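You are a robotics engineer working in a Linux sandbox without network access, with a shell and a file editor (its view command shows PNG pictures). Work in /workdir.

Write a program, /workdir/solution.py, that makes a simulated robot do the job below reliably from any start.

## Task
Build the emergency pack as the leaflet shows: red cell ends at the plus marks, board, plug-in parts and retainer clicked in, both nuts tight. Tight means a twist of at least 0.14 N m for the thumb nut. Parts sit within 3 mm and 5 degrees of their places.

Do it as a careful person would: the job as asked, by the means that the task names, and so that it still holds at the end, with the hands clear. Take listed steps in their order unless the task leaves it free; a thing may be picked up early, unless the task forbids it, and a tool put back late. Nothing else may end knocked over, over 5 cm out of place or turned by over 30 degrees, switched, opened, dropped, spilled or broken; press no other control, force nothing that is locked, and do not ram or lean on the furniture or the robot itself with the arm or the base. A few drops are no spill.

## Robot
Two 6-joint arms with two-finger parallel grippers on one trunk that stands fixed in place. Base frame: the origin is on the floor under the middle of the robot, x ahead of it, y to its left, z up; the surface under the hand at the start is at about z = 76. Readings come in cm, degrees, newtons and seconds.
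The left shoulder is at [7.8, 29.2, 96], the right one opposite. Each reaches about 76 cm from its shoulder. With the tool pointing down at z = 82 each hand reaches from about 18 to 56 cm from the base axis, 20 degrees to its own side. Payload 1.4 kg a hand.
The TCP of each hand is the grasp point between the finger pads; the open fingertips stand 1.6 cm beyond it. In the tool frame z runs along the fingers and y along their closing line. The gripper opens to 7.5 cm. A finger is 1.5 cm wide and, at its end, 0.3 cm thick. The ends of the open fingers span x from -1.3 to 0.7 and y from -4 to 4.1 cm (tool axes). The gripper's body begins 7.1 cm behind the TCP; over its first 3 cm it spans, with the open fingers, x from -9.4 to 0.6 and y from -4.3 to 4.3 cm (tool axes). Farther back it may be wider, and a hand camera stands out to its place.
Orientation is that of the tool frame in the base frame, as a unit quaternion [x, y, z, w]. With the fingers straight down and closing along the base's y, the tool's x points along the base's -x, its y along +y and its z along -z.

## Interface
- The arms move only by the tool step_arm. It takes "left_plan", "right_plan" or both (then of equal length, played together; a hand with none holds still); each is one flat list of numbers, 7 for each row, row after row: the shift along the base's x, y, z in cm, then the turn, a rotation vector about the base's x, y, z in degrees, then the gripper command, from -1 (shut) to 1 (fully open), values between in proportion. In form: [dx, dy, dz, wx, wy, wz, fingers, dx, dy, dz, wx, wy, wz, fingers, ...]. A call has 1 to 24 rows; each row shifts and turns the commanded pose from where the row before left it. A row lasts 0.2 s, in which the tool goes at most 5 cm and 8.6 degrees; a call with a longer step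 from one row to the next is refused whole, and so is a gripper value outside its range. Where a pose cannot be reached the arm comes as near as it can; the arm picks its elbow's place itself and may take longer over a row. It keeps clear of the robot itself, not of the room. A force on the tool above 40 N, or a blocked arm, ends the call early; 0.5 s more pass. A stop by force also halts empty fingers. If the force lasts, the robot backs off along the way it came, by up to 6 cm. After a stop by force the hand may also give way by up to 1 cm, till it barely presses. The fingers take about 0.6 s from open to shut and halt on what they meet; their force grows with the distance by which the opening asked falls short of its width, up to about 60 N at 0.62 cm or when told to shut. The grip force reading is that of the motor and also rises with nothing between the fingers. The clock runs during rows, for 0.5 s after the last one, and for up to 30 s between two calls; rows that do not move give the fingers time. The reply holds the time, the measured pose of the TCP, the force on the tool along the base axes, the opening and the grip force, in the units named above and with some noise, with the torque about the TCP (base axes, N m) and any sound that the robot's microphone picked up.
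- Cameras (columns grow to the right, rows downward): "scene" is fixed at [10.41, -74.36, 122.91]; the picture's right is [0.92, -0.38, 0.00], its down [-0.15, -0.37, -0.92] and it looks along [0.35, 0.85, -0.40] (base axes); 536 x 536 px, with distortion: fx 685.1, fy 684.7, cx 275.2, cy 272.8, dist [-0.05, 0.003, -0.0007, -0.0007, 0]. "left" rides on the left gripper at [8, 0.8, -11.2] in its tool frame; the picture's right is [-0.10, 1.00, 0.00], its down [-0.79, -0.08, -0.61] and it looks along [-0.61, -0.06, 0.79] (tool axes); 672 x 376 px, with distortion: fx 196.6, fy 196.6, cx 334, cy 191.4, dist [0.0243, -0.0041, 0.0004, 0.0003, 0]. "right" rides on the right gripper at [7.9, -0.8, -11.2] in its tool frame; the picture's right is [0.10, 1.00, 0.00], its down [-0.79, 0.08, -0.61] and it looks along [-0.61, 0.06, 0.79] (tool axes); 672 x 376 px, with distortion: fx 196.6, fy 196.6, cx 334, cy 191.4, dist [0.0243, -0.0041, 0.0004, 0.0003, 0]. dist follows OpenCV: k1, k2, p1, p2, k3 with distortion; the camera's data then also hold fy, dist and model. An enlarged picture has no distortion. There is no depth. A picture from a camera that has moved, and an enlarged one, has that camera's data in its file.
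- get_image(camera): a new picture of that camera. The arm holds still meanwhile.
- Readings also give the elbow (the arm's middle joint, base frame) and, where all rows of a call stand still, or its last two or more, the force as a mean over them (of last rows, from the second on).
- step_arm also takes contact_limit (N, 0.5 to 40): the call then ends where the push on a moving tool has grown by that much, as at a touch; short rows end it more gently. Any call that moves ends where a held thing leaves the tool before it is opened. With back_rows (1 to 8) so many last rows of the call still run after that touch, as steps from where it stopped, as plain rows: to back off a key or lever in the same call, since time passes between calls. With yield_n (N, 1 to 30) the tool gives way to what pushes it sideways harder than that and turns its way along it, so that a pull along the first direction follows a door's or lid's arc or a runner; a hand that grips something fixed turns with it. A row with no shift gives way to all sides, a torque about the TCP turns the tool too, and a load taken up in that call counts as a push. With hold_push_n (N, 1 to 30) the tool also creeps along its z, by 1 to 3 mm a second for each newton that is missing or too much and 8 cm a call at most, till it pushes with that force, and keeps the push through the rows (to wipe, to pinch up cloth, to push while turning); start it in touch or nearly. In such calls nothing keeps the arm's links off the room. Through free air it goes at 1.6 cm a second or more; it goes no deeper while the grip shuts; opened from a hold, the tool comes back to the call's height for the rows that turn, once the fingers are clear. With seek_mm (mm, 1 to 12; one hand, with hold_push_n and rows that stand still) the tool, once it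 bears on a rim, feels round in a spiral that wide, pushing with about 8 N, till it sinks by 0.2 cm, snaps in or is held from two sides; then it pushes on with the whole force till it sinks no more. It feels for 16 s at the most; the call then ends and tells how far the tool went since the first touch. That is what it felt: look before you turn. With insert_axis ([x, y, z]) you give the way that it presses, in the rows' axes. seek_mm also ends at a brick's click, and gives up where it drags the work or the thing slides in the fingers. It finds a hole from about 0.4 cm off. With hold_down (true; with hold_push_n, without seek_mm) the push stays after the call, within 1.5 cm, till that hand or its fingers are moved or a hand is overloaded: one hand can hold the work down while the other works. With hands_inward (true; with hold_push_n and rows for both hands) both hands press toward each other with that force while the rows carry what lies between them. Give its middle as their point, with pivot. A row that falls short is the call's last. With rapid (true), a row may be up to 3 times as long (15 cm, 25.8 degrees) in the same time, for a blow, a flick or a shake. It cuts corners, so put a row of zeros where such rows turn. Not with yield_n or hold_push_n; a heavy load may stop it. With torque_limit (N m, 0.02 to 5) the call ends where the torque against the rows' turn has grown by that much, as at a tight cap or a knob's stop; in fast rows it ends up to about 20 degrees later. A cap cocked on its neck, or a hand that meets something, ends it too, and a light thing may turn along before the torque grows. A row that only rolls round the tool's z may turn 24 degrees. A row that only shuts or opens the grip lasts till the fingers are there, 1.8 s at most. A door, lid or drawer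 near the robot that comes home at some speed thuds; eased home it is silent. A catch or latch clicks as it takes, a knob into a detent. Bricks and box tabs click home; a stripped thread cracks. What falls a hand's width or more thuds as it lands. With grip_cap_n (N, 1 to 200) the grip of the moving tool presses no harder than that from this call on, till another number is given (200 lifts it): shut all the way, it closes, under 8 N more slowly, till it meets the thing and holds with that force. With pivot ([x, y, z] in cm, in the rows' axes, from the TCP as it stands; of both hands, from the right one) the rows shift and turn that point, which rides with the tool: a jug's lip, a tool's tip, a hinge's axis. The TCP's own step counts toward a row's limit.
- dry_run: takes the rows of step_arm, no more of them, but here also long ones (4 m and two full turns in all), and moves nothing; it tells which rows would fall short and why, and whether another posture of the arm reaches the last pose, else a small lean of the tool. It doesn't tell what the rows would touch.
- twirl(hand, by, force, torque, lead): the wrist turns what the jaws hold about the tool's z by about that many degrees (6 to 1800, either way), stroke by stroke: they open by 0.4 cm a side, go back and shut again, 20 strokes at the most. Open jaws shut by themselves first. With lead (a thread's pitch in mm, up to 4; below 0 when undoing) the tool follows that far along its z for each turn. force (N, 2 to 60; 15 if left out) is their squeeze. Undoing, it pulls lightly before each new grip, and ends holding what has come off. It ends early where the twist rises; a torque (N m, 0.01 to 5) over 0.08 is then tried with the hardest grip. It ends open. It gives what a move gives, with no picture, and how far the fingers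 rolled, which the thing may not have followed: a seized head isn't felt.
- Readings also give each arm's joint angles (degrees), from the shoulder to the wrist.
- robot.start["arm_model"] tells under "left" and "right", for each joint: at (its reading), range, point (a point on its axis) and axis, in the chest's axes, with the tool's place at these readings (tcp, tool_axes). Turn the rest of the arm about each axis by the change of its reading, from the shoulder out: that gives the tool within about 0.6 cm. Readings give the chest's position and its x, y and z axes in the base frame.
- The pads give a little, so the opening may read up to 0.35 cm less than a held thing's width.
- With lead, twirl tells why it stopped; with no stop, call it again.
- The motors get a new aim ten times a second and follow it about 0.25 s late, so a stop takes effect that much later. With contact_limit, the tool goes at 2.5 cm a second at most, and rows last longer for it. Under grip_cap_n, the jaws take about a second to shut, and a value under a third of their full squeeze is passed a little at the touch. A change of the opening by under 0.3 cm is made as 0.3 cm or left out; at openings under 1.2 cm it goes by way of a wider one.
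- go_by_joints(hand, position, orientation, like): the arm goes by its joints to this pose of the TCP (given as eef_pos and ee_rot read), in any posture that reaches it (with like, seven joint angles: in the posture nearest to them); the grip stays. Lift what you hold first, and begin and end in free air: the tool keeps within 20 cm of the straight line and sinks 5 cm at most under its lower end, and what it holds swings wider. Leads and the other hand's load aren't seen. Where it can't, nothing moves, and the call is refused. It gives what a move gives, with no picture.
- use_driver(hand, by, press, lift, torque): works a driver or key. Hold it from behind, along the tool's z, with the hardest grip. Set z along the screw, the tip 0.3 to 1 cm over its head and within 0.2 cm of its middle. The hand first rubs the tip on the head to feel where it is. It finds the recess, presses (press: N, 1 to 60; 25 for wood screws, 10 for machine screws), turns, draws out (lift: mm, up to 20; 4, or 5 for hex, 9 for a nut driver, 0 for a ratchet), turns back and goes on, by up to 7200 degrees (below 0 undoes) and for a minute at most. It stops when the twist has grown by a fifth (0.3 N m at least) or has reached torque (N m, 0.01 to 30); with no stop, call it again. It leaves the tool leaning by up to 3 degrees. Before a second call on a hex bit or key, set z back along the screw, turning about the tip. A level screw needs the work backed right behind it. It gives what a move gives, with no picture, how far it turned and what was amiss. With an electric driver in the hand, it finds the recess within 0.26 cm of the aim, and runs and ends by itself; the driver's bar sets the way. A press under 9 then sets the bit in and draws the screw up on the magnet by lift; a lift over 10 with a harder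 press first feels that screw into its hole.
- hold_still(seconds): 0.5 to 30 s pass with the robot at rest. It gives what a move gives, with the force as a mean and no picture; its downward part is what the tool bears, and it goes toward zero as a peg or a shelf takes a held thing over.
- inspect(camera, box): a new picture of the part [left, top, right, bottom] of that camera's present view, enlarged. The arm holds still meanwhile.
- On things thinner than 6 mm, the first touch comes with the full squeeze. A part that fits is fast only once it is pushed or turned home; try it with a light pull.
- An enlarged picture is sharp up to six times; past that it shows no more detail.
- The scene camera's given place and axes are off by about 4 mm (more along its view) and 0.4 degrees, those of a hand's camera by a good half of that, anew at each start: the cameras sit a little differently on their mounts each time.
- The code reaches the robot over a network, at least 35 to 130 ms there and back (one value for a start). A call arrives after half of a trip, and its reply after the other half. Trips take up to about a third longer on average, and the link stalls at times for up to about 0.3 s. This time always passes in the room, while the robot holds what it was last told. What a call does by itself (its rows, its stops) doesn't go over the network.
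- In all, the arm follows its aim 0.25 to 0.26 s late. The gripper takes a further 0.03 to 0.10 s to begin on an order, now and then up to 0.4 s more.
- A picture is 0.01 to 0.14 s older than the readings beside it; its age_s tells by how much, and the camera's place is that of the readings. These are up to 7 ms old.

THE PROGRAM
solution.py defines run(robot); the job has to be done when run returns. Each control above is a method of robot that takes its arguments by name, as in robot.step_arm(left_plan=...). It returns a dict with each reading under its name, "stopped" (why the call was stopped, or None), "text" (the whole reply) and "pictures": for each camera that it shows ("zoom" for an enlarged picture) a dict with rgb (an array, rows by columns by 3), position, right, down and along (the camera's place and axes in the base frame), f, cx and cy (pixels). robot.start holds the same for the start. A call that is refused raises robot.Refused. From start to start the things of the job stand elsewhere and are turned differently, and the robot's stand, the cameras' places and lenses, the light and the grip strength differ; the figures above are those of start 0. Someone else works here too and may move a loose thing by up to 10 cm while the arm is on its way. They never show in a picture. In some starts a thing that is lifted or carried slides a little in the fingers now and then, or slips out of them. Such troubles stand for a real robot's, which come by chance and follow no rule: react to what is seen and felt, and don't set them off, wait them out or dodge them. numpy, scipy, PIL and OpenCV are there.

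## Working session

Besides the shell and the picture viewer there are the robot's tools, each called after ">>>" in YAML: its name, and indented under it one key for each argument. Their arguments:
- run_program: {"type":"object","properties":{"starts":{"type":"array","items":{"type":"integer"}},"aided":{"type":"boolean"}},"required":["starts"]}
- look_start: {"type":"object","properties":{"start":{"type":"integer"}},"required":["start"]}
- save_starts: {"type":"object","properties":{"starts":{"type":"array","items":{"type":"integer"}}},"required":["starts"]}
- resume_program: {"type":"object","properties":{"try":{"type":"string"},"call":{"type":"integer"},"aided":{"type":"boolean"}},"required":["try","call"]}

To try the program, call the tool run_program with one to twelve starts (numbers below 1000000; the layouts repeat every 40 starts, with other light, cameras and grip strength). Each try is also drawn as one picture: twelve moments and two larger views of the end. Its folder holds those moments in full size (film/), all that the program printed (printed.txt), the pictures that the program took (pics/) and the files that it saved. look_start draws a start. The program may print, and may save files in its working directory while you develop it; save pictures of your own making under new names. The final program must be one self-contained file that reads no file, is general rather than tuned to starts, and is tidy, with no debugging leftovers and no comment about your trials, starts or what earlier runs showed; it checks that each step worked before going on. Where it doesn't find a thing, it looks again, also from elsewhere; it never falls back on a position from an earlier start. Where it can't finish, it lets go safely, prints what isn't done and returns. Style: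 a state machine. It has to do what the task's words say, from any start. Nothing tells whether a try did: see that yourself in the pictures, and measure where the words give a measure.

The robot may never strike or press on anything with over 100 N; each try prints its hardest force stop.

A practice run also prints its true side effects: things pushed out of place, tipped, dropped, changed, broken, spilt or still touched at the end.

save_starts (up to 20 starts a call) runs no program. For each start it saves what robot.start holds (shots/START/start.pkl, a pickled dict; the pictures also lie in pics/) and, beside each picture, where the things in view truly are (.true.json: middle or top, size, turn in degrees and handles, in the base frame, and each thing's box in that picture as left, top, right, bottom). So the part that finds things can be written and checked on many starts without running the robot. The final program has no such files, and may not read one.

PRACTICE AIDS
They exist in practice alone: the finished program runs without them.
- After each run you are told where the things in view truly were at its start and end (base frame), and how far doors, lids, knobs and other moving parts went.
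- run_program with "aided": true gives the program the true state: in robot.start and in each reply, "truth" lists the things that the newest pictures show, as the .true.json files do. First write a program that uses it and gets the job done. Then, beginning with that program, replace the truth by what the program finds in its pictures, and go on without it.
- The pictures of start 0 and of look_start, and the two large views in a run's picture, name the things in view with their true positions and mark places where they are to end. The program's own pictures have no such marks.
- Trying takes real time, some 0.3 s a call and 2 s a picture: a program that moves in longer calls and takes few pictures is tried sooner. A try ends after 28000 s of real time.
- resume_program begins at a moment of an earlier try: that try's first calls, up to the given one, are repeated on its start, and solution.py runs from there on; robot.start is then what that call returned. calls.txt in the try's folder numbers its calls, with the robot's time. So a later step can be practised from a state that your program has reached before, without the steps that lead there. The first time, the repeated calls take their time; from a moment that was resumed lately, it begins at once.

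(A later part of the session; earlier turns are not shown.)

View /workdir/tmp/m.jpg

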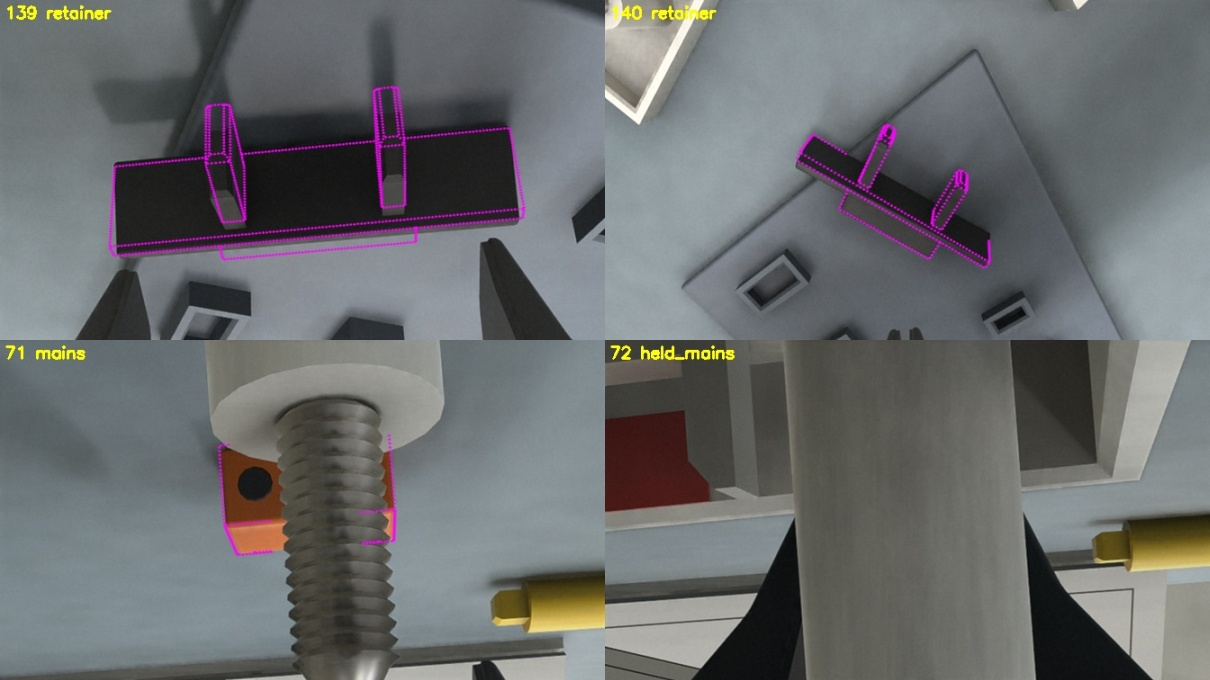

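```bash
cd /workdir && wc -l src/*.py && cat src/m_job.py
```

```text
   172 src/a_geometry.py
   149 src/b_shapes.py
   134 src/c_models.py
   280 src/d_vision.py
   226 src/e_arm.py
   202 src/f_parts.py
   234 src/g_planning.py
   115 src/h_calibration.py
   284 src/i_colours.py
   163 src/j_bench.py
   194 src/k_robot.py
   311 src/l_handling.py
   333 src/m_job.py
  2797 total


# ------------------------------------------------------------ state machine

class State(enum.Enum):
    SURVEY = enum.auto()         # look the table over
    CALIBRATE = enum.auto()      # find the arms' errors
    LOCATE = enum.auto()         # find the things whose places are not known
    CHOOSE = enum.auto()         # decide what to move next, and how
    PICK = enum.auto()
    CARRY = enum.auto()
    SET_DOWN = enum.auto()       # on the table: out of the way, or for another grip
    STEADY = enum.auto()         # the other hand holds the pack down for a nut
    INSERT = enum.auto()
    PRESS = enum.auto()          # a part that stands in its seat but has not clicked
    THREAD = enum.auto()         # start a nut on its stud
    SCREW = enum.auto()          # one stroke of the wrist
    CHECK = enum.auto()          # look at the part just fitted
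    RECOVER = enum.auto()        # get the hands out of a step that failed
    GIVE_UP = enum.auto()        # put down what is held
    FINISH = enum.auto()


LEAFLET_STEPS = [["board"], ["selector", "fuse"], ["mains", "lamp", "button"], ["cell 1"], ["cell 2"], ["cell 3"],
                 ["retainer"], ["cover"], ["nut 1"], ["nut 2"]]
SEARCH_ORDER = ["cover", "case", "board", "block", "rest", "cell 1", "cell 2", "cell 3", "nut 1", "nut 2", "selector",
                "button", "mains", "fuse", "retainer", "lamp"]
GOAL_LEAN = {"nut": 2.0, "cover": 30.0, "cell": 30.0}

MOST_TROUBLES, MOST_MOVES, MOST_DEAD_ENDS, MOST_STROKES = 40, 90, 4, 45


class Job:
    """The state machine: each state is a method, which gives the next state."""

    def __init__(self, robot):
        self.worker = Fitter(robot)
        self.bench = self.worker.bench
        self.state = State.SURVEY
        self.views = []              # pictures of the table as it is now
        self.searches = 0            # rounds of the present search
        self.thing = self.plan = self.arm = self.place = None
        self.regrip = False          # whether the held thing has to be put down
        self.failed_grips = []       # tool poses at which a pick went wrong
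        self.attempts = 0            # at the present seat
        self.twists, self.strokes = [], 0        # at the present nut
        self.troubles, self.moves, self.dead_ends = [], 0, 0

    def step(self):
        try:
            self.state = getattr(self, self.state.name.lower())()
        except Trouble as trouble:
            self.troubles.append(str(trouble))
            self.regrip = self.regrip or isinstance(trouble, BadGrip)
            self.state = State.RECOVER if len(self.troubles) < MOST_TROUBLES else State.GIVE_UP

    def survey(self):
        for arm in self.worker.arms:
            self.worker.seat_camera(arm)
        for scatter in (0, 1, 1):
            self.views += self.worker.survey(scatter)
            if self.worker.find_marks(self.views) and self.bench.map_out(top_view(self.views, TABLE_Z)):
                return State.CALIBRATE
        self.troubles.append("the case, the cover or the leaflet was not found")
        return State.FINISH

    def calibrate(self):
        shown, calibration = {}, self.worker.calibration
        for arm in reversed(self.worker.arms):
            shown.update(self.worker.calibrate(arm))
        for view in dict.fromkeys([view for view, _ in calibration.sightings] + self.views):
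            self.worker.sight_marks(view)
        for view in self.views:
            view.camera = calibration.camera(view.posture)
        self.bench.leaflet_doubt = 0.7
        if not self.bench.map_out(top_view(self.views, TABLE_Z)):
            self.views = []
            return State.SURVEY
        for name in MARKS:
            if not shown.get(name):
                self.bench.things[name].lose()
        self.worker.calibrated = True
        return State.LOCATE

    def locate(self):
        """One round of the search: near where a thing was, else all over the table, at last also on other things."""
        lost = sorted(self.bench.lost(), key=lambda thing: SEARCH_ORDER.index(thing.name))
        if not lost or self.searches == 4:
            for thing in lost:
                thing.missing = True
            self.views, self.searches = [], 0
            return State.CHOOSE
        self.searches += 1
        if self.searches > 1:
            self.views = self.views[-30:] + self.worker.survey(1.0)
        tops = top_views(self.views) if self.views else None
        for thing in lost:
            if thing.pose is None and thing.last is not None and self.searches < 4:
                self.worker.search_near(thing, self.searches > 1)
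            if thing.pose is None and tops:
                self.worker.search(thing, tops, self.searches > 2)
        return State.LOCATE

    def choose(self):
        if self.bench.lost():
            return State.LOCATE
        steps = [[self.bench.things[name] for name in step] for step in LEAFLET_STEPS]
        step = next((step for step in steps if not all(thing.done for thing in step)), None)
        if step is None:
            return State.FINISH
        self.moves += 1
        if self.moves > MOST_MOVES or self.dead_ends > MOST_DEAD_ENDS:
            return State.GIVE_UP
        case, pending = self.bench.case, [thing for thing in step if not thing.done]
        self.arm = next((arm for arm in self.worker.arms if arm.load is not None), None)
        if case.missing:
            return self.dead_end([case])
        if case.in_hand is None:
            case.seen = self.bench.flattened(case.kind, case.seen)[1]
        if pending[0].fitted and work_cost(case.pose[None], 0.5)[0] < NEVER and self.arm is None:
            self.thing, self.arm = pending[0], self.nut_arm(pending[0], case.pose)
            return State.STEADY
        for self.plan in self.plans(pending):
            self.thing = self.plan.thing
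            if self.arm is None and self.untried(self.plan.picks()):
                return State.PICK
            if self.arm is not None and self.arm.load is self.thing and self.plan.destinations(self.arm):
                return State.CARRY
        return self.dead_end(pending)

    def dead_end(self, things):
        """Forget what is known of some things with which there is no way on, and look for them anew."""
        self.troubles.append(f"there is no way to go on with the {things[0].name}")
        self.dead_ends, self.failed_grips = self.dead_ends + 1, []
        for thing in things:
            if thing.pose is not None and not thing.held:
                thing.lose()
        for thing in self.bench.things.values():
            thing.missing = False
        return State.CHOOSE

    def nut_arm(self, nut, site):
        return self.worker.arms[int(nut.home[1, 3] < site[1, 3])]

    def plans(self, parts):
        """Plans for the next move, the most useful first."""
        bench, case = self.bench, self.bench.case
        loose = [thing for thing in bench.placed() if thing.host is not None and not thing.fitted]
        site = case.pose
        if case.in_hand is not None or work_cost(case.pose[None], 0.5)[0] >= NEVER:
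            site = find_workplace(case, bench.ground(bench.family(case) + loose), loose)
            if site is None:
                return
            parts = [case]
        in_the_way = [thing for thing in loose if distance_from_case(site[None], thing)[0] < CASE_ROOM]
        if parts == [case] and in_the_way:
            parts = []
            yield from (self.plan_for(thing, None, site) for thing in in_the_way if self.arm is None)
        for part in parts:
            if self.arm is None:
                self.swap_twins(part, loose, site)
            if not part.missing and (self.arm is None or self.arm.load is part and not self.regrip):
                yield self.plan_for(part, part, site)
        if self.arm is not None:
            yield self.plan_for(self.arm.load, None, site)
            return
        for thing in bench.neighbours([part for part in parts or in_the_way if not part.missing], loose):
            yield self.plan_for(thing, None, site)

    def plan_for(self, thing, part, site):
        """A plan to bring a thing where this part belongs, or with no part out of the way of the case's site."""
        bench, arms = self.bench, self.worker.arms
        reserved = None if thing is bench.case else apply(site, rectangle(-15.5, 15.5, -4.4, 4.4, 0))
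        plan = Plan(thing, bench.assembly(thing), arms, bench.ground(bench.family(thing), reserved))
        if part is bench.case:
            plan.aim_at([site], 45.0, arms)
        elif part is not None:
            name = part.kind.name
            plan.aim_at([pose(CELL_DROP * (name == "cell") * Z) @ part.home @ turn for turn in part.kind.turns],
                        GOAL_LEAN.get(name, 20.0), [self.nut_arm(part, site)] if name == "nut" else arms)
        return plan

    def swap_twins(self, part, loose, site):
        """Of the loose things of a part's kind, let the handiest one stand for it."""
        twins = [thing for thing in loose if thing.kind is part.kind]
        if twins and twins != [part]:
            twin = min(twins, key=lambda twin: min(
                (cost for cost, *_ in self.untried(self.plan_for(twin, part, site).picks())), default=NEVER))
            part.seen, twin.seen = twin.seen, part.seen
            part.missing, twin.missing = twin.missing, part.missing

    def untried(self, picks):
        """The best few of some picks that are unlike each other and unlike those that failed."""
        chosen = []
        for pick in picks[:400]:
            earlier = self.failed_grips + [(arm, tool) for _, arm, tool, _ in chosen]
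            if len(chosen) < 5 and not any(arm is pick[1] and alike(tool, pick[2], 0.8, 9) for arm, tool in earlier):
                chosen.append(pick)
        return chosen

    def pick(self):
        for _, self.arm, tool, width in self.untried(self.plan.picks()):
            self.failed_grips.append((self.arm, tool))
            if self.worker.pick(self.arm, self.thing, inv(self.thing.kind.squared(self.thing.pose)) @ tool, width):
                self.failed_grips, self.attempts = [], 0
                return State.CARRY
        raise Trouble(f"no arm gets to the {self.thing.name}")

    def carry(self):
        arm, thing = self.arm, self.thing
        for _, place, final in self.plan.destinations(arm)[:12]:
            if final and thing.host is not None:
                if thing.kind.name == "nut" and not self.worker.other(arm).steadying:
                    return State.STEADY
                if self.worker.reach_seat(arm, place):
                    self.place = pose(rotation=(inv(thing.home) @ place)[:3, :3])
                    return State.INSERT
            elif self.worker.hover(arm, place @ inv(thing.in_hand), 2.0):
                self.place = place
                return State.SET_DOWN
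        raise BadGrip(f"there is no way to take the {thing.name} on")

    def set_down(self):
        self.worker.set_down(self.arm, self.place)
        self.regrip = False
        return State.CHOOSE

    def steady(self):
        self.worker.steady(self.worker.other(self.arm), self.thing)
        return State.SCREW if self.thing.fitted else State.CARRY

    def insert(self):
        arm, thing = self.arm, self.thing
        offsets = feelers(thing.kind)
        if self.attempts == len(offsets):
            raise BadGrip(f"the {thing.name} does not go in")
        self.attempts, clicks = self.attempts + 1, arm.clicks
        left = self.worker.enter(arm, offsets[self.attempts - 1] @ self.place)
        thing.fast = arm.clicks > clicks and thing.kind.name in CLICKING
        if thing.kind.name == "nut":
            return State.THREAD
        if left > SEATED and not thing.fast:
            self.worker.rise(arm, OVERVIEW.get(thing.kind.name, 3.0) - left)
            return State.CARRY
        self.leave_in_seat()
        self.worker.rise(arm, 3.0)
        return State.CHECK

    def leave_in_seat(self):
        self.worker.let_go(self.arm)
        self.thing.seat, self.thing.fitted = self.thing.seat @ self.place, True
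        self.attempts = self.dead_ends = 0

    def check(self):
        thing = self.thing
        T = self.worker.find_in_seat(self.arm, thing)
        off = NEVER if T is None else np.linalg.norm(apply(T, thing.kind.centre) - thing.middle)
        if thing.kind.name == "nut":
            thing.fast = T is None or off < SEATED
        elif not thing.fast and (off > SEATED or thing.kind.turn_between(T, thing.pose) > 4.5):
            thing.unfit()
            raise Trouble(f"the {thing.name} is not in its seat")
        return State.PRESS if thing.kind.name in CLICKING and not thing.fast and self.attempts < 2 else State.CHOOSE

    def press(self):
        self.attempts, clicks = self.attempts + 1, [arm.clicks for arm in self.worker.arms]
        self.arm = self.worker.press(self.thing)
        self.thing.fast = clicks != [arm.clicks for arm in self.worker.arms]
        return State.CHECK

    def thread(self):
        if not self.worker.start_thread(self.arm, self.thing):
            self.worker.rise(self.arm, 2.0)
            return State.CARRY
        self.leave_in_seat()
        self.twists, self.strokes = [], 0
        return State.SCREW

    def screw(self):
        self.strokes += 1
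        if self.strokes > MOST_STROKES:
            self.troubles.append(f"the {self.thing.name} does not get tight")
            return State.GIVE_UP
        self.thing.fast = self.worker.stroke(self.arm, self.thing, self.twists)
        if not self.thing.fast:
            return State.SCREW
        for arm in (self.arm, self.worker.other(self.arm)):
            self.worker.draw_back(arm)
        return State.CHECK

    def recover(self):
        for arm in self.worker.arms:
            arm.rest()
            if arm.load is not None and arm.opening < arm.load_width - 0.4:
                arm.load.lose(arm.pose[:3, 3])
                arm.load, self.regrip = None, False
            if arm.load is None and arm.grip < SHUT < arm.opening:
                arm.fingers(min(arm.opening + 0.7, FULL_OPENING))
            self.worker.draw_back(arm)
        return State.CHOOSE if self.worker.calibrated else State.SURVEY

    def give_up(self):
        for arm in self.worker.arms:
            if arm.load is not None:
                with contextlib.suppress(Trouble):
                    places = self.plan_for(arm.load, None, np.eye(4)).destinations(arm)[:12]
                    any(self.worker.hover(arm, place @ inv(arm.load.in_hand), 2.0) for _, place, _ in places)
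                with contextlib.suppress(Trouble):
                    arm.descend(shifted(arm.pose, (TABLE_Z - arm.pose[2, 3]) * Z))
                with contextlib.suppress(Trouble):
                    self.worker.let_go(arm)
        return State.FINISH

    def finish(self):
        for move in (self.worker.draw_back, self.worker.park):
            for arm in self.worker.arms:
                with contextlib.suppress(Trouble):
                    move(arm)
        parts = [self.bench.things[name] for step in LEAFLET_STEPS for name in step]
        undone = [part.name for part in parts if not part.done]
        unheard = [part.name for part in parts if part.done and part.kind.name in CLICKING and not part.fast]
        if undone:
            print(f"Not done: {', '.join(undone)}. The last trouble: {(self.troubles or ['too many moves'])[-1]}.")
        if unheard:
            print(f"Pressed into the seat, but not heard to click: {', '.join(unheard)}.")
        if not undone and not unheard:
            print("The pack is built.")


def run(robot):
    job = Job(robot)
    while job.state is not None:
        job.step()
```

```bash
cd /workdir && cat src/l_handling.py
```

```text
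# ---------------------------------------------------------------- handling

SPARE = 0.22
PINCH = np.array([0.085, 0.0, 1.35])
SHOWN = 0.52                 # the share of a thing's edges that has to show
CLICKING = ("board", "retainer", *PLUGS)

# How high above its seat a part begins to enter, and from how high the seat shows under it.
ENTRY = {"board": 0.8, "cell": 0.8, "retainer": 0.6, "cover": 1.35, "nut": 1.05, **dict.fromkeys(PLUGS, 0.7)}
OVERVIEW = {"cover": 4.7, "nut": 4.2}
NUT_WIDTH = 2.16
NUT_GRIP = 2.2               # how high above the cover the tool is while it turns a nut
PULL = 0.9                   # how far a nut is pulled to try its thread
TIGHT = 0.2                  # the twist (N m) to which a nut is tightened, well above the 0.14 that it needs
CELL_DROP = 0.25             # a cell is let go this far above its seat, to keep the fingers off the sockets


def feelers(kind):
    """The offsets with which a part is tried, one after the other, when it meets the rim of its seat."""
    shifts = [pose(0.15 * axis) for axis in (X, -X, Y, -Y)]
    turns = [pose(rotation=rz(k * min(math.degrees(0.15 / kind.reach), 10))) for k in (1, -1) if kind.name != "nut"]
    return [np.eye(4)] * 2 + (turns + shifts if kind.name == "button" else shifts + turns)


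class BadGrip(Trouble):
    """The held thing has to be put down and taken anew."""


class Fitter(Worker):
    """Picks things up, puts them down and fits them."""

    def hover(self, arm, tool, least=3.0):
        """Go above a tool pose, clear of what stands round it; tells whether there was a way."""
        ground = self.bench.ground()
        height = max(least, 0.6 - ground.above(ground.wide, apply(tool, hand_points(arm))))
        return self.travel(arm, arm.kinematics.tool(raised_reading(arm, tool, height), arm.play))

    def rise(self, arm, height):
        arm.follow(arm.way([raised_reading(arm, arm.pose, height)], 1.0))

    def measure(self, arm, view, thing, shift, turn):
        """Correct the pose of a thing on the bench from a picture."""
        self.bench.screen(view, apply(thing.pose, thing.kind.hull), self.bench.family(thing))
        if arm.load is not None:
            view.screens.append((arm.load.kind.shape, inv(arm.kinematics.mount) @ arm.load.in_hand, 0.06))
        fit = find_shape(self.bench.assembly(thing), thing.pose, view, self.bench.spread(thing, shift, turn), 2 * shift)
        if fit.support < SHOWN:
            thing.lose()
            raise Trouble(f"the {thing.name} is not where it was")
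        thing.move(find_spin(thing.kind.shape, fit.pose, view) if thing.name == "button" else fit.pose)

    def measure_load(self, arm, view, doubt=0.04, slide=0.3):
        """Find from a picture how the held thing sits in the hand, where it may have slid downward."""
        thing, tool = arm.load, view.camera @ inv(arm.kinematics.mount)
        shape, pinch = self.bench.assembly(thing), apply(tool, PINCH)
        self.bench.screen(view, apply(tool @ thing.gripped, thing.kind.hull), [])

        def fit_near(pitch, doubt, slide, reach):
            T = tool @ pose(PINCH, ry(pitch)) @ pose(-PINCH) @ thing.gripped
            spread = spread_about(T, pinch, [doubt, 0.04, 0.04], [1.0, 5.0, 1.5], tool[:3, :3])
            spread[:3, :3] += slide ** 2 * np.outer(T[2, :3], T[2, :3])
            return find_shape(shape, T, view, spread, reach)

        fit = fit_near(0, doubt, slide, 0.4)
        if fit.support < SHOWN + 0.08:
            wide = max((fit_near(pitch, 0.2, 0.8, 1.2) for pitch in (0, -12, 12, -25, 25)), key=lambda f: f.support)
            if wide.support > max(fit.support, SHOWN) + 0.1:
                apart = np.subtract(*(view.project(apply(f.pose, thing.kind.hull)) for f in (fit, wide)))
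                if np.abs(apart).max() > 0.25 * view.scale(pinch):
                    fit, thing.gripped = wide, inv(tool) @ wide.pose
            elif fit.support < SHOWN:
                raise BadGrip(f"the {thing.name} does not show in the hand")
        spin = inv(fit.pose) @ find_spin(shape, fit.pose, view) if thing.name == "button" else np.eye(4)
        thing.in_hand, thing.gripped = inv(tool) @ fit.pose @ spin, thing.gripped @ spin

    def load_points(self, arm):
        return apply(arm.pose @ arm.load.in_hand, arm.load.kind.hull)

    def check_load(self, arm, beside=np.empty((0, 3)), margin=0.8):
        """Look at the held thing and at some points beside it, and make sure that it has not slid; gives the view."""
        thing = arm.load
        arm.rest()
        view, before = arm.look(np.vstack([self.load_points(arm), beside]), margin), thing.in_hand
        self.measure_load(arm, view)
        slide = np.linalg.norm(apply(thing.in_hand, thing.kind.centre) - apply(before, thing.kind.centre))
        if slide > 0.45 or thing.kind.turn_between(before, thing.in_hand) > 8:
            raise Trouble(f"the {thing.name} has slid in the hand")
        return view

    def pick(self, arm, thing, grasp, width):
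        """Take a thing by a grasp; tells whether there was a way to it."""
        kind = thing.kind
        arm.grip = min(width + 2.0, FULL_OPENING)
        if not self.hover(arm, kind.squared(thing.pose) @ grasp):
            return False
        before = thing.middle
        self.measure(arm, arm.look(apply(thing.pose, kind.hull), 1.0), thing, 0.3, 3.0)
        if np.linalg.norm(thing.middle - before) > 0.7:
            raise Trouble(f"the {thing.name} has been moved")
        tool = kind.squared(thing.pose) @ grasp
        arm.grip = min(width + 2 * SPARE + 0.1, FULL_OPENING)
        ground = self.bench.ground()
        clear = 0.4 - ground.above(ground.near, apply(tool, place_fingers(width, SPARE)))
        arm.settle(shifted(tool, max(clear, 0.8) * Z))
        if arm.descend(tool, 0.5):
            if arm.pose[2, 3] > tool[2, 3] + 0.3:
                self.bench.lose_near(thing.middle, 2.0)
                raise Trouble(f"the fingers meet something beside the {thing.name}")
            arm.shift(0.15 * Z)
        arm.fingers(0.0)
        if not -0.4 < arm.opening - width < 0.2:
            arm.fingers(min(max(arm.opening, width) + 0.7, FULL_OPENING))
            thing.lose()
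            raise Trouble(f"the fingers did not close on the {thing.name}")
        thing.seen = kind.squared(thing.pose) if kind.name == "cell" else thing.pose
        off = inv(arm.pose) @ kind.squared(thing.pose) @ grasp
        snapped = pose(apply(off, PINCH) * [1, 0, 1], ry(rotvec(off)[1])) @ pose(-PINCH)
        thing.in_hand = thing.gripped = snapped @ inv(off) @ inv(arm.pose) @ thing.pose
        arm.load, arm.load_width = thing, arm.opening
        self.measure_load(arm, arm.look(self.load_points(arm), 0.8), 0.15, 0.04)
        thing.gripped = thing.in_hand
        self.rise(arm, 3.0)
        return True

    def let_go(self, arm):
        thing = arm.load
        thing.seen, thing.in_hand, arm.load = arm.pose @ thing.in_hand, None, None
        arm.fingers(min(arm.opening + 0.7, FULL_OPENING))

    def set_down(self, arm, place):
        """Put the held thing on the table below the hand."""
        thing, shown = arm.load, True
        try:
            self.check_load(arm)
        except BadGrip:
            shown = False
        tool = place @ inv(thing.in_hand)
        arm.settle(shifted(tool, (0.6 if shown else 1.8) * Z), 0.1)
        arm.descend(shifted(tool, -0.6 * Z))
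        if shown and arm.pose[2, 3] > tool[2, 3] + 0.45:
            self.bench.lose_near(place[:3, 3], thing.kind.radius + 10)
            raise Trouble(f"something lies under the {thing.name}")
        self.let_go(arm)
        thing.seen = self.bench.flattened(thing.kind, thing.seen)[1]
        if not shown:
            thing.lose()
        self.rise(arm, 3.0)

    def reach_seat(self, arm, aim):
        """Go where the held part and its seat both show; tells whether there was a way."""
        thing = arm.load
        asides = [0.0] if thing.name != "cover" else sorted((-7.0, 7.0), key=lambda y: abs(apply(aim, y * Y)[0] - 33))
        return any(self.hover(arm, aim @ pose(y * Y) @ inv(thing.in_hand), OVERVIEW.get(thing.kind.name, 3.0))
                   for y in asides)

    def measure_stud(self, view, nut):
        """Correct a nut's seat by its stud, which may stand off the middle of the cover's hole."""
        case = self.bench.case.pose
        T = case @ pose([math.copysign(POST_X, nut.seat[0, 3]), 0, COVER_TOP])
        fit = fit_edges(STUD, T, [view], [0.1, 0.1, 0.02, 0.1, 0.1, 0.1], (8, 4, 3))
        if fit.support > SHOWN:
            nut.seat = pose(apply(inv(case), fit.pose[:3, 3]))

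    def line_up(self, arm, aim, height, shift):
        """Look at the held part and its host, and bring the part above its aim, which is given from its seat."""
        thing = arm.load
        view = self.check_load(arm, apply(thing.home, thing.kind.hull * [1, 1, 0]), 1.5)
        self.measure(arm, view, thing.host, shift, 3 * shift)
        if thing.kind.name == "nut" and self.load_points(arm)[:, 2].min() > thing.home[2, 3] + 3:
            self.measure_stud(view, thing)
        tool = thing.home @ aim @ inv(thing.in_hand)
        if np.linalg.norm(gap(arm.pose, tool)[0][:2]) > 0.8:
            arm.arrive(shifted(tool, max(arm.pose[2, 3] - tool[2, 3], height) * Z), [])
        arm.settle(shifted(tool, height * Z), 0.04)

    def enter(self, arm, aim):
        """Put the held part into its seat; tells how high above it it stopped."""
        thing, name = arm.load, arm.load.kind.name
        if name == "cover":
            self.line_up(arm, aim, ENTRY[name] + 0.35, 0.3)
        else:
            self.line_up(arm, aim, ENTRY[name] + 0.6, 0.3)
            self.line_up(arm, aim, ENTRY[name] + 0.25, 0.1)
        tool = thing.home @ aim @ inv(thing.in_hand)
        if name in CLICKING:
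            arm.ease(arm.push(tool[2, 3], ENTRY[name], 26.0))
        else:
            arm.descend(shifted(tool, (CELL_DROP - 0.1 if name == "cell" else -0.3) * Z), 0.15)
        return arm.pose[2, 3] - tool[2, 3]

    def touch(self, arm, host, spot, most_lean):
        """Bring the shut fingertips just above a spot on a thing; gives the tool's height at the touch, or None."""
        point = apply(host.pose, spot)
        outward = rz(heading(point - arm_base(arm.side)))
        tools = np.array([pose(point, outward @ ry(-lean) @ tool_down(yaw)) @ pose(-PINCH - 0.25 * Z)
                          for yaw, lean in grid(range(0, 360, 15), range(0, most_lean + 1, 10))])
        costs = grip_costs([arm], self.bench.ground(), pose(0.6 * Z) @ tools, np.zeros(len(tools)))[0]
        arm.grip = SHUT
        for k in np.argsort(costs)[:12:3]:
            if costs[k] < NEVER and self.hover(arm, tools[k]):
                self.measure(arm, arm.look(point + circle(0, 0, 1, 0, 4), 3.0), host, 0.3, 1.0)
                tool = shifted(tools[k], apply(host.pose, spot) - point)
                arm.settle(shifted(tool, 0.8 * Z))
                return tool[2, 3]
        return None

    def press(self, thing):
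        """Press a part that stands in its seat with the shut fingertips; gives the arm that did it."""
        corners = thing.kind.corners
        top = apply(thing.seat, corners[corners[:, 2] > corners[:, 2].max() - 0.05].mean(0))
        for arm in sorted(self.arms, key=lambda arm: np.linalg.norm(thing.middle - arm_base(arm.side))):
            z = self.touch(arm, thing.host, top, 20)
            if z is not None:
                arm.ease(arm.push(z, 0.9, 32.0))
                self.rise(arm, 3.0)
                return arm
        raise Trouble(f"no hand can press the {thing.name}")

    def steady(self, arm, nut):
        """Hold the cover down at the end away from a nut."""
        z = self.touch(arm, self.bench.case, [-9.4 * np.sign(nut.seat[0, 3]), 0, COVER_TOP], 50)
        if z is None or arm.push(z, 0.9, 12.0) < 5:
            raise Trouble("no hand can hold the pack down")
        arm.steadying = True

    def draw_back(self, arm):
        """Lift a hand off the work."""
        arm.steadying = False
        if arm.pose[2, 3] < TABLE_Z + 10:
            self.rise(arm, 4.0)

    def find_in_seat(self, arm, thing):
        """Look at a part that should be in its seat; gives its pose, or None if it doesn't show there."""
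        arm.rest()
        view = arm.look(apply(thing.pose, thing.kind.hull), 1.5)
        self.measure(arm, view, thing.host, 0.2, 1.0)
        self.bench.screen(view, apply(thing.pose, thing.kind.hull), [thing])
        spread = spread_about(thing.pose, thing.middle, [0.06, 0.06, 0.4], [2.0, 2.0, 2.0])
        fit = find_shape(thing.kind.shape, thing.pose, view, spread, 0.5)
        return fit.pose if fit.support > SHOWN else None

    def sweep(self, arm, nut, tool, way):
        """The poses through which a tool pose can be turned round a nut's stud: clockwise, or back if `way` is -1."""
        turns = np.array([pose(rotation=rz(-way * angle)) for angle in np.arange(0, 181, 7.5)])
        tools = nut.home @ turns @ inv(nut.home) @ tool
        ground = self.bench.ground(self.bench.family(self.bench.case))
        costs = grip_costs([arm], ground, tools, np.full(len(tools), arm.opening))[0]
        free = (costs < NEVER) & (np.abs(inverse(arm.side, tools)[:, 5]) < 105) | (np.arange(len(tools)) < 3)
        for count in range(np.argmin(np.append(free, False)), 1, -3):
            poses = arm.way([arm.reading_for(T) for T in tools[1:count]], turn=8.5)
            if arm.can_follow(poses):
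                return poses
        raise Trouble(f"the hand has no room to turn the {nut.name}")

    def sight_seat(self, arm, nut):
        """Measure the pack at a nut; gives the camera's pose as seen from the nut's seat."""
        view = arm.look(apply(nut.home, circle(0, 0, 3.2, 0, 8)), 0.5)
        self.measure(arm, view, nut.host, 0.3, 1.0)
        return inv(nut.home) @ view.camera

    def start_thread(self, arm, nut):
        """Turn the held nut onto its stud; tells whether a light pull then takes the pack along."""
        arm.follow(self.sweep(arm, nut, shifted(arm.pose, -0.35 * Z), 1))
        low = self.sight_seat(arm, nut)
        arm.rows([np.append(PULL * Z, np.zeros(3)) / 4] * 4)
        sight, caught, free = (unit(inv(T)[:3, 3]) for T in (self.sight_seat(arm, nut), low, shifted(low, PULL * Z)))
        if sight @ caught < sight @ free:
            return False
        arm.shift(-0.7 * PULL * Z)
        return True

    def at_nut(self, arm, nut):
        """The upright tool pose, turned like the hand, that grips a nut on its stud."""
        return nut.home @ pose(NUT_GRIP * Z, tool_down(heading((inv(nut.home) @ arm.pose)[:3, 1]) - 90))

    def straddle(self, arm, nut):
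        """Bring the open fingers on both sides of a nut on its stud."""
        tools = nut.home @ np.array([pose(NUT_GRIP * Z, tool_down(yaw)) for yaw in range(0, 360, 30)])
        costs = reach_cost(arm, self.bench.ground(), tools) + np.nan_to_num(np.abs(inverse(arm.side, tools)[:, 5])) / 50
        arm.grip = NUT_WIDTH + 1.6
        if not any(self.hover(arm, tools[k]) for k in np.argsort(costs)[:4] if costs[k] < NEVER):
            raise Trouble(f"no arm gets to the {nut.name}")
        self.sight_seat(arm, nut)
        arm.settle(shifted(self.at_nut(arm, nut), 1.6 * Z), 0.1)
        arm.descend(self.at_nut(arm, nut), 0.5)

    def stroke(self, arm, nut, twists):
        """Turn a nut as far as the wrist goes and note the twists felt; tells whether it is tight."""
        if np.linalg.norm(gap(arm.pose, self.at_nut(arm, nut))[0]) > 1.2:
            self.straddle(arm, nut)
        arm.fingers(NUT_WIDTH + 1.6)
        arm.follow(self.sweep(arm, nut, shifted(self.at_nut(arm, nut), 0.2 * Z), -1))
        self.sight_seat(arm, nut)
        tool = self.at_nut(arm, nut)
        arm.settle(tool, 0.1, 2)
        arm.fingers(0.0)
        if abs(arm.opening - NUT_WIDTH) > 0.3:
            arm.fingers(NUT_WIDTH + 1.6)
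            nut.unfit()
            raise Trouble(f"the {nut.name} is not on its stud")
        poses, felt = self.sweep(arm, nut, tool, 1), 0.0
        while len(poses) > 1 and felt < TIGHT:
            count = 3 if twists and twists[-1] - np.median(twists) > 0.4 * TIGHT else 8
            arm.follow(poses[:count + 1])
            poses = poses[count:]
            twists.append(arm.twist)
            felt = np.mean(twists[-4:]) - np.median(twists)
        arm.fingers(NUT_WIDTH + 1.6)
        return felt >= TIGHT
```

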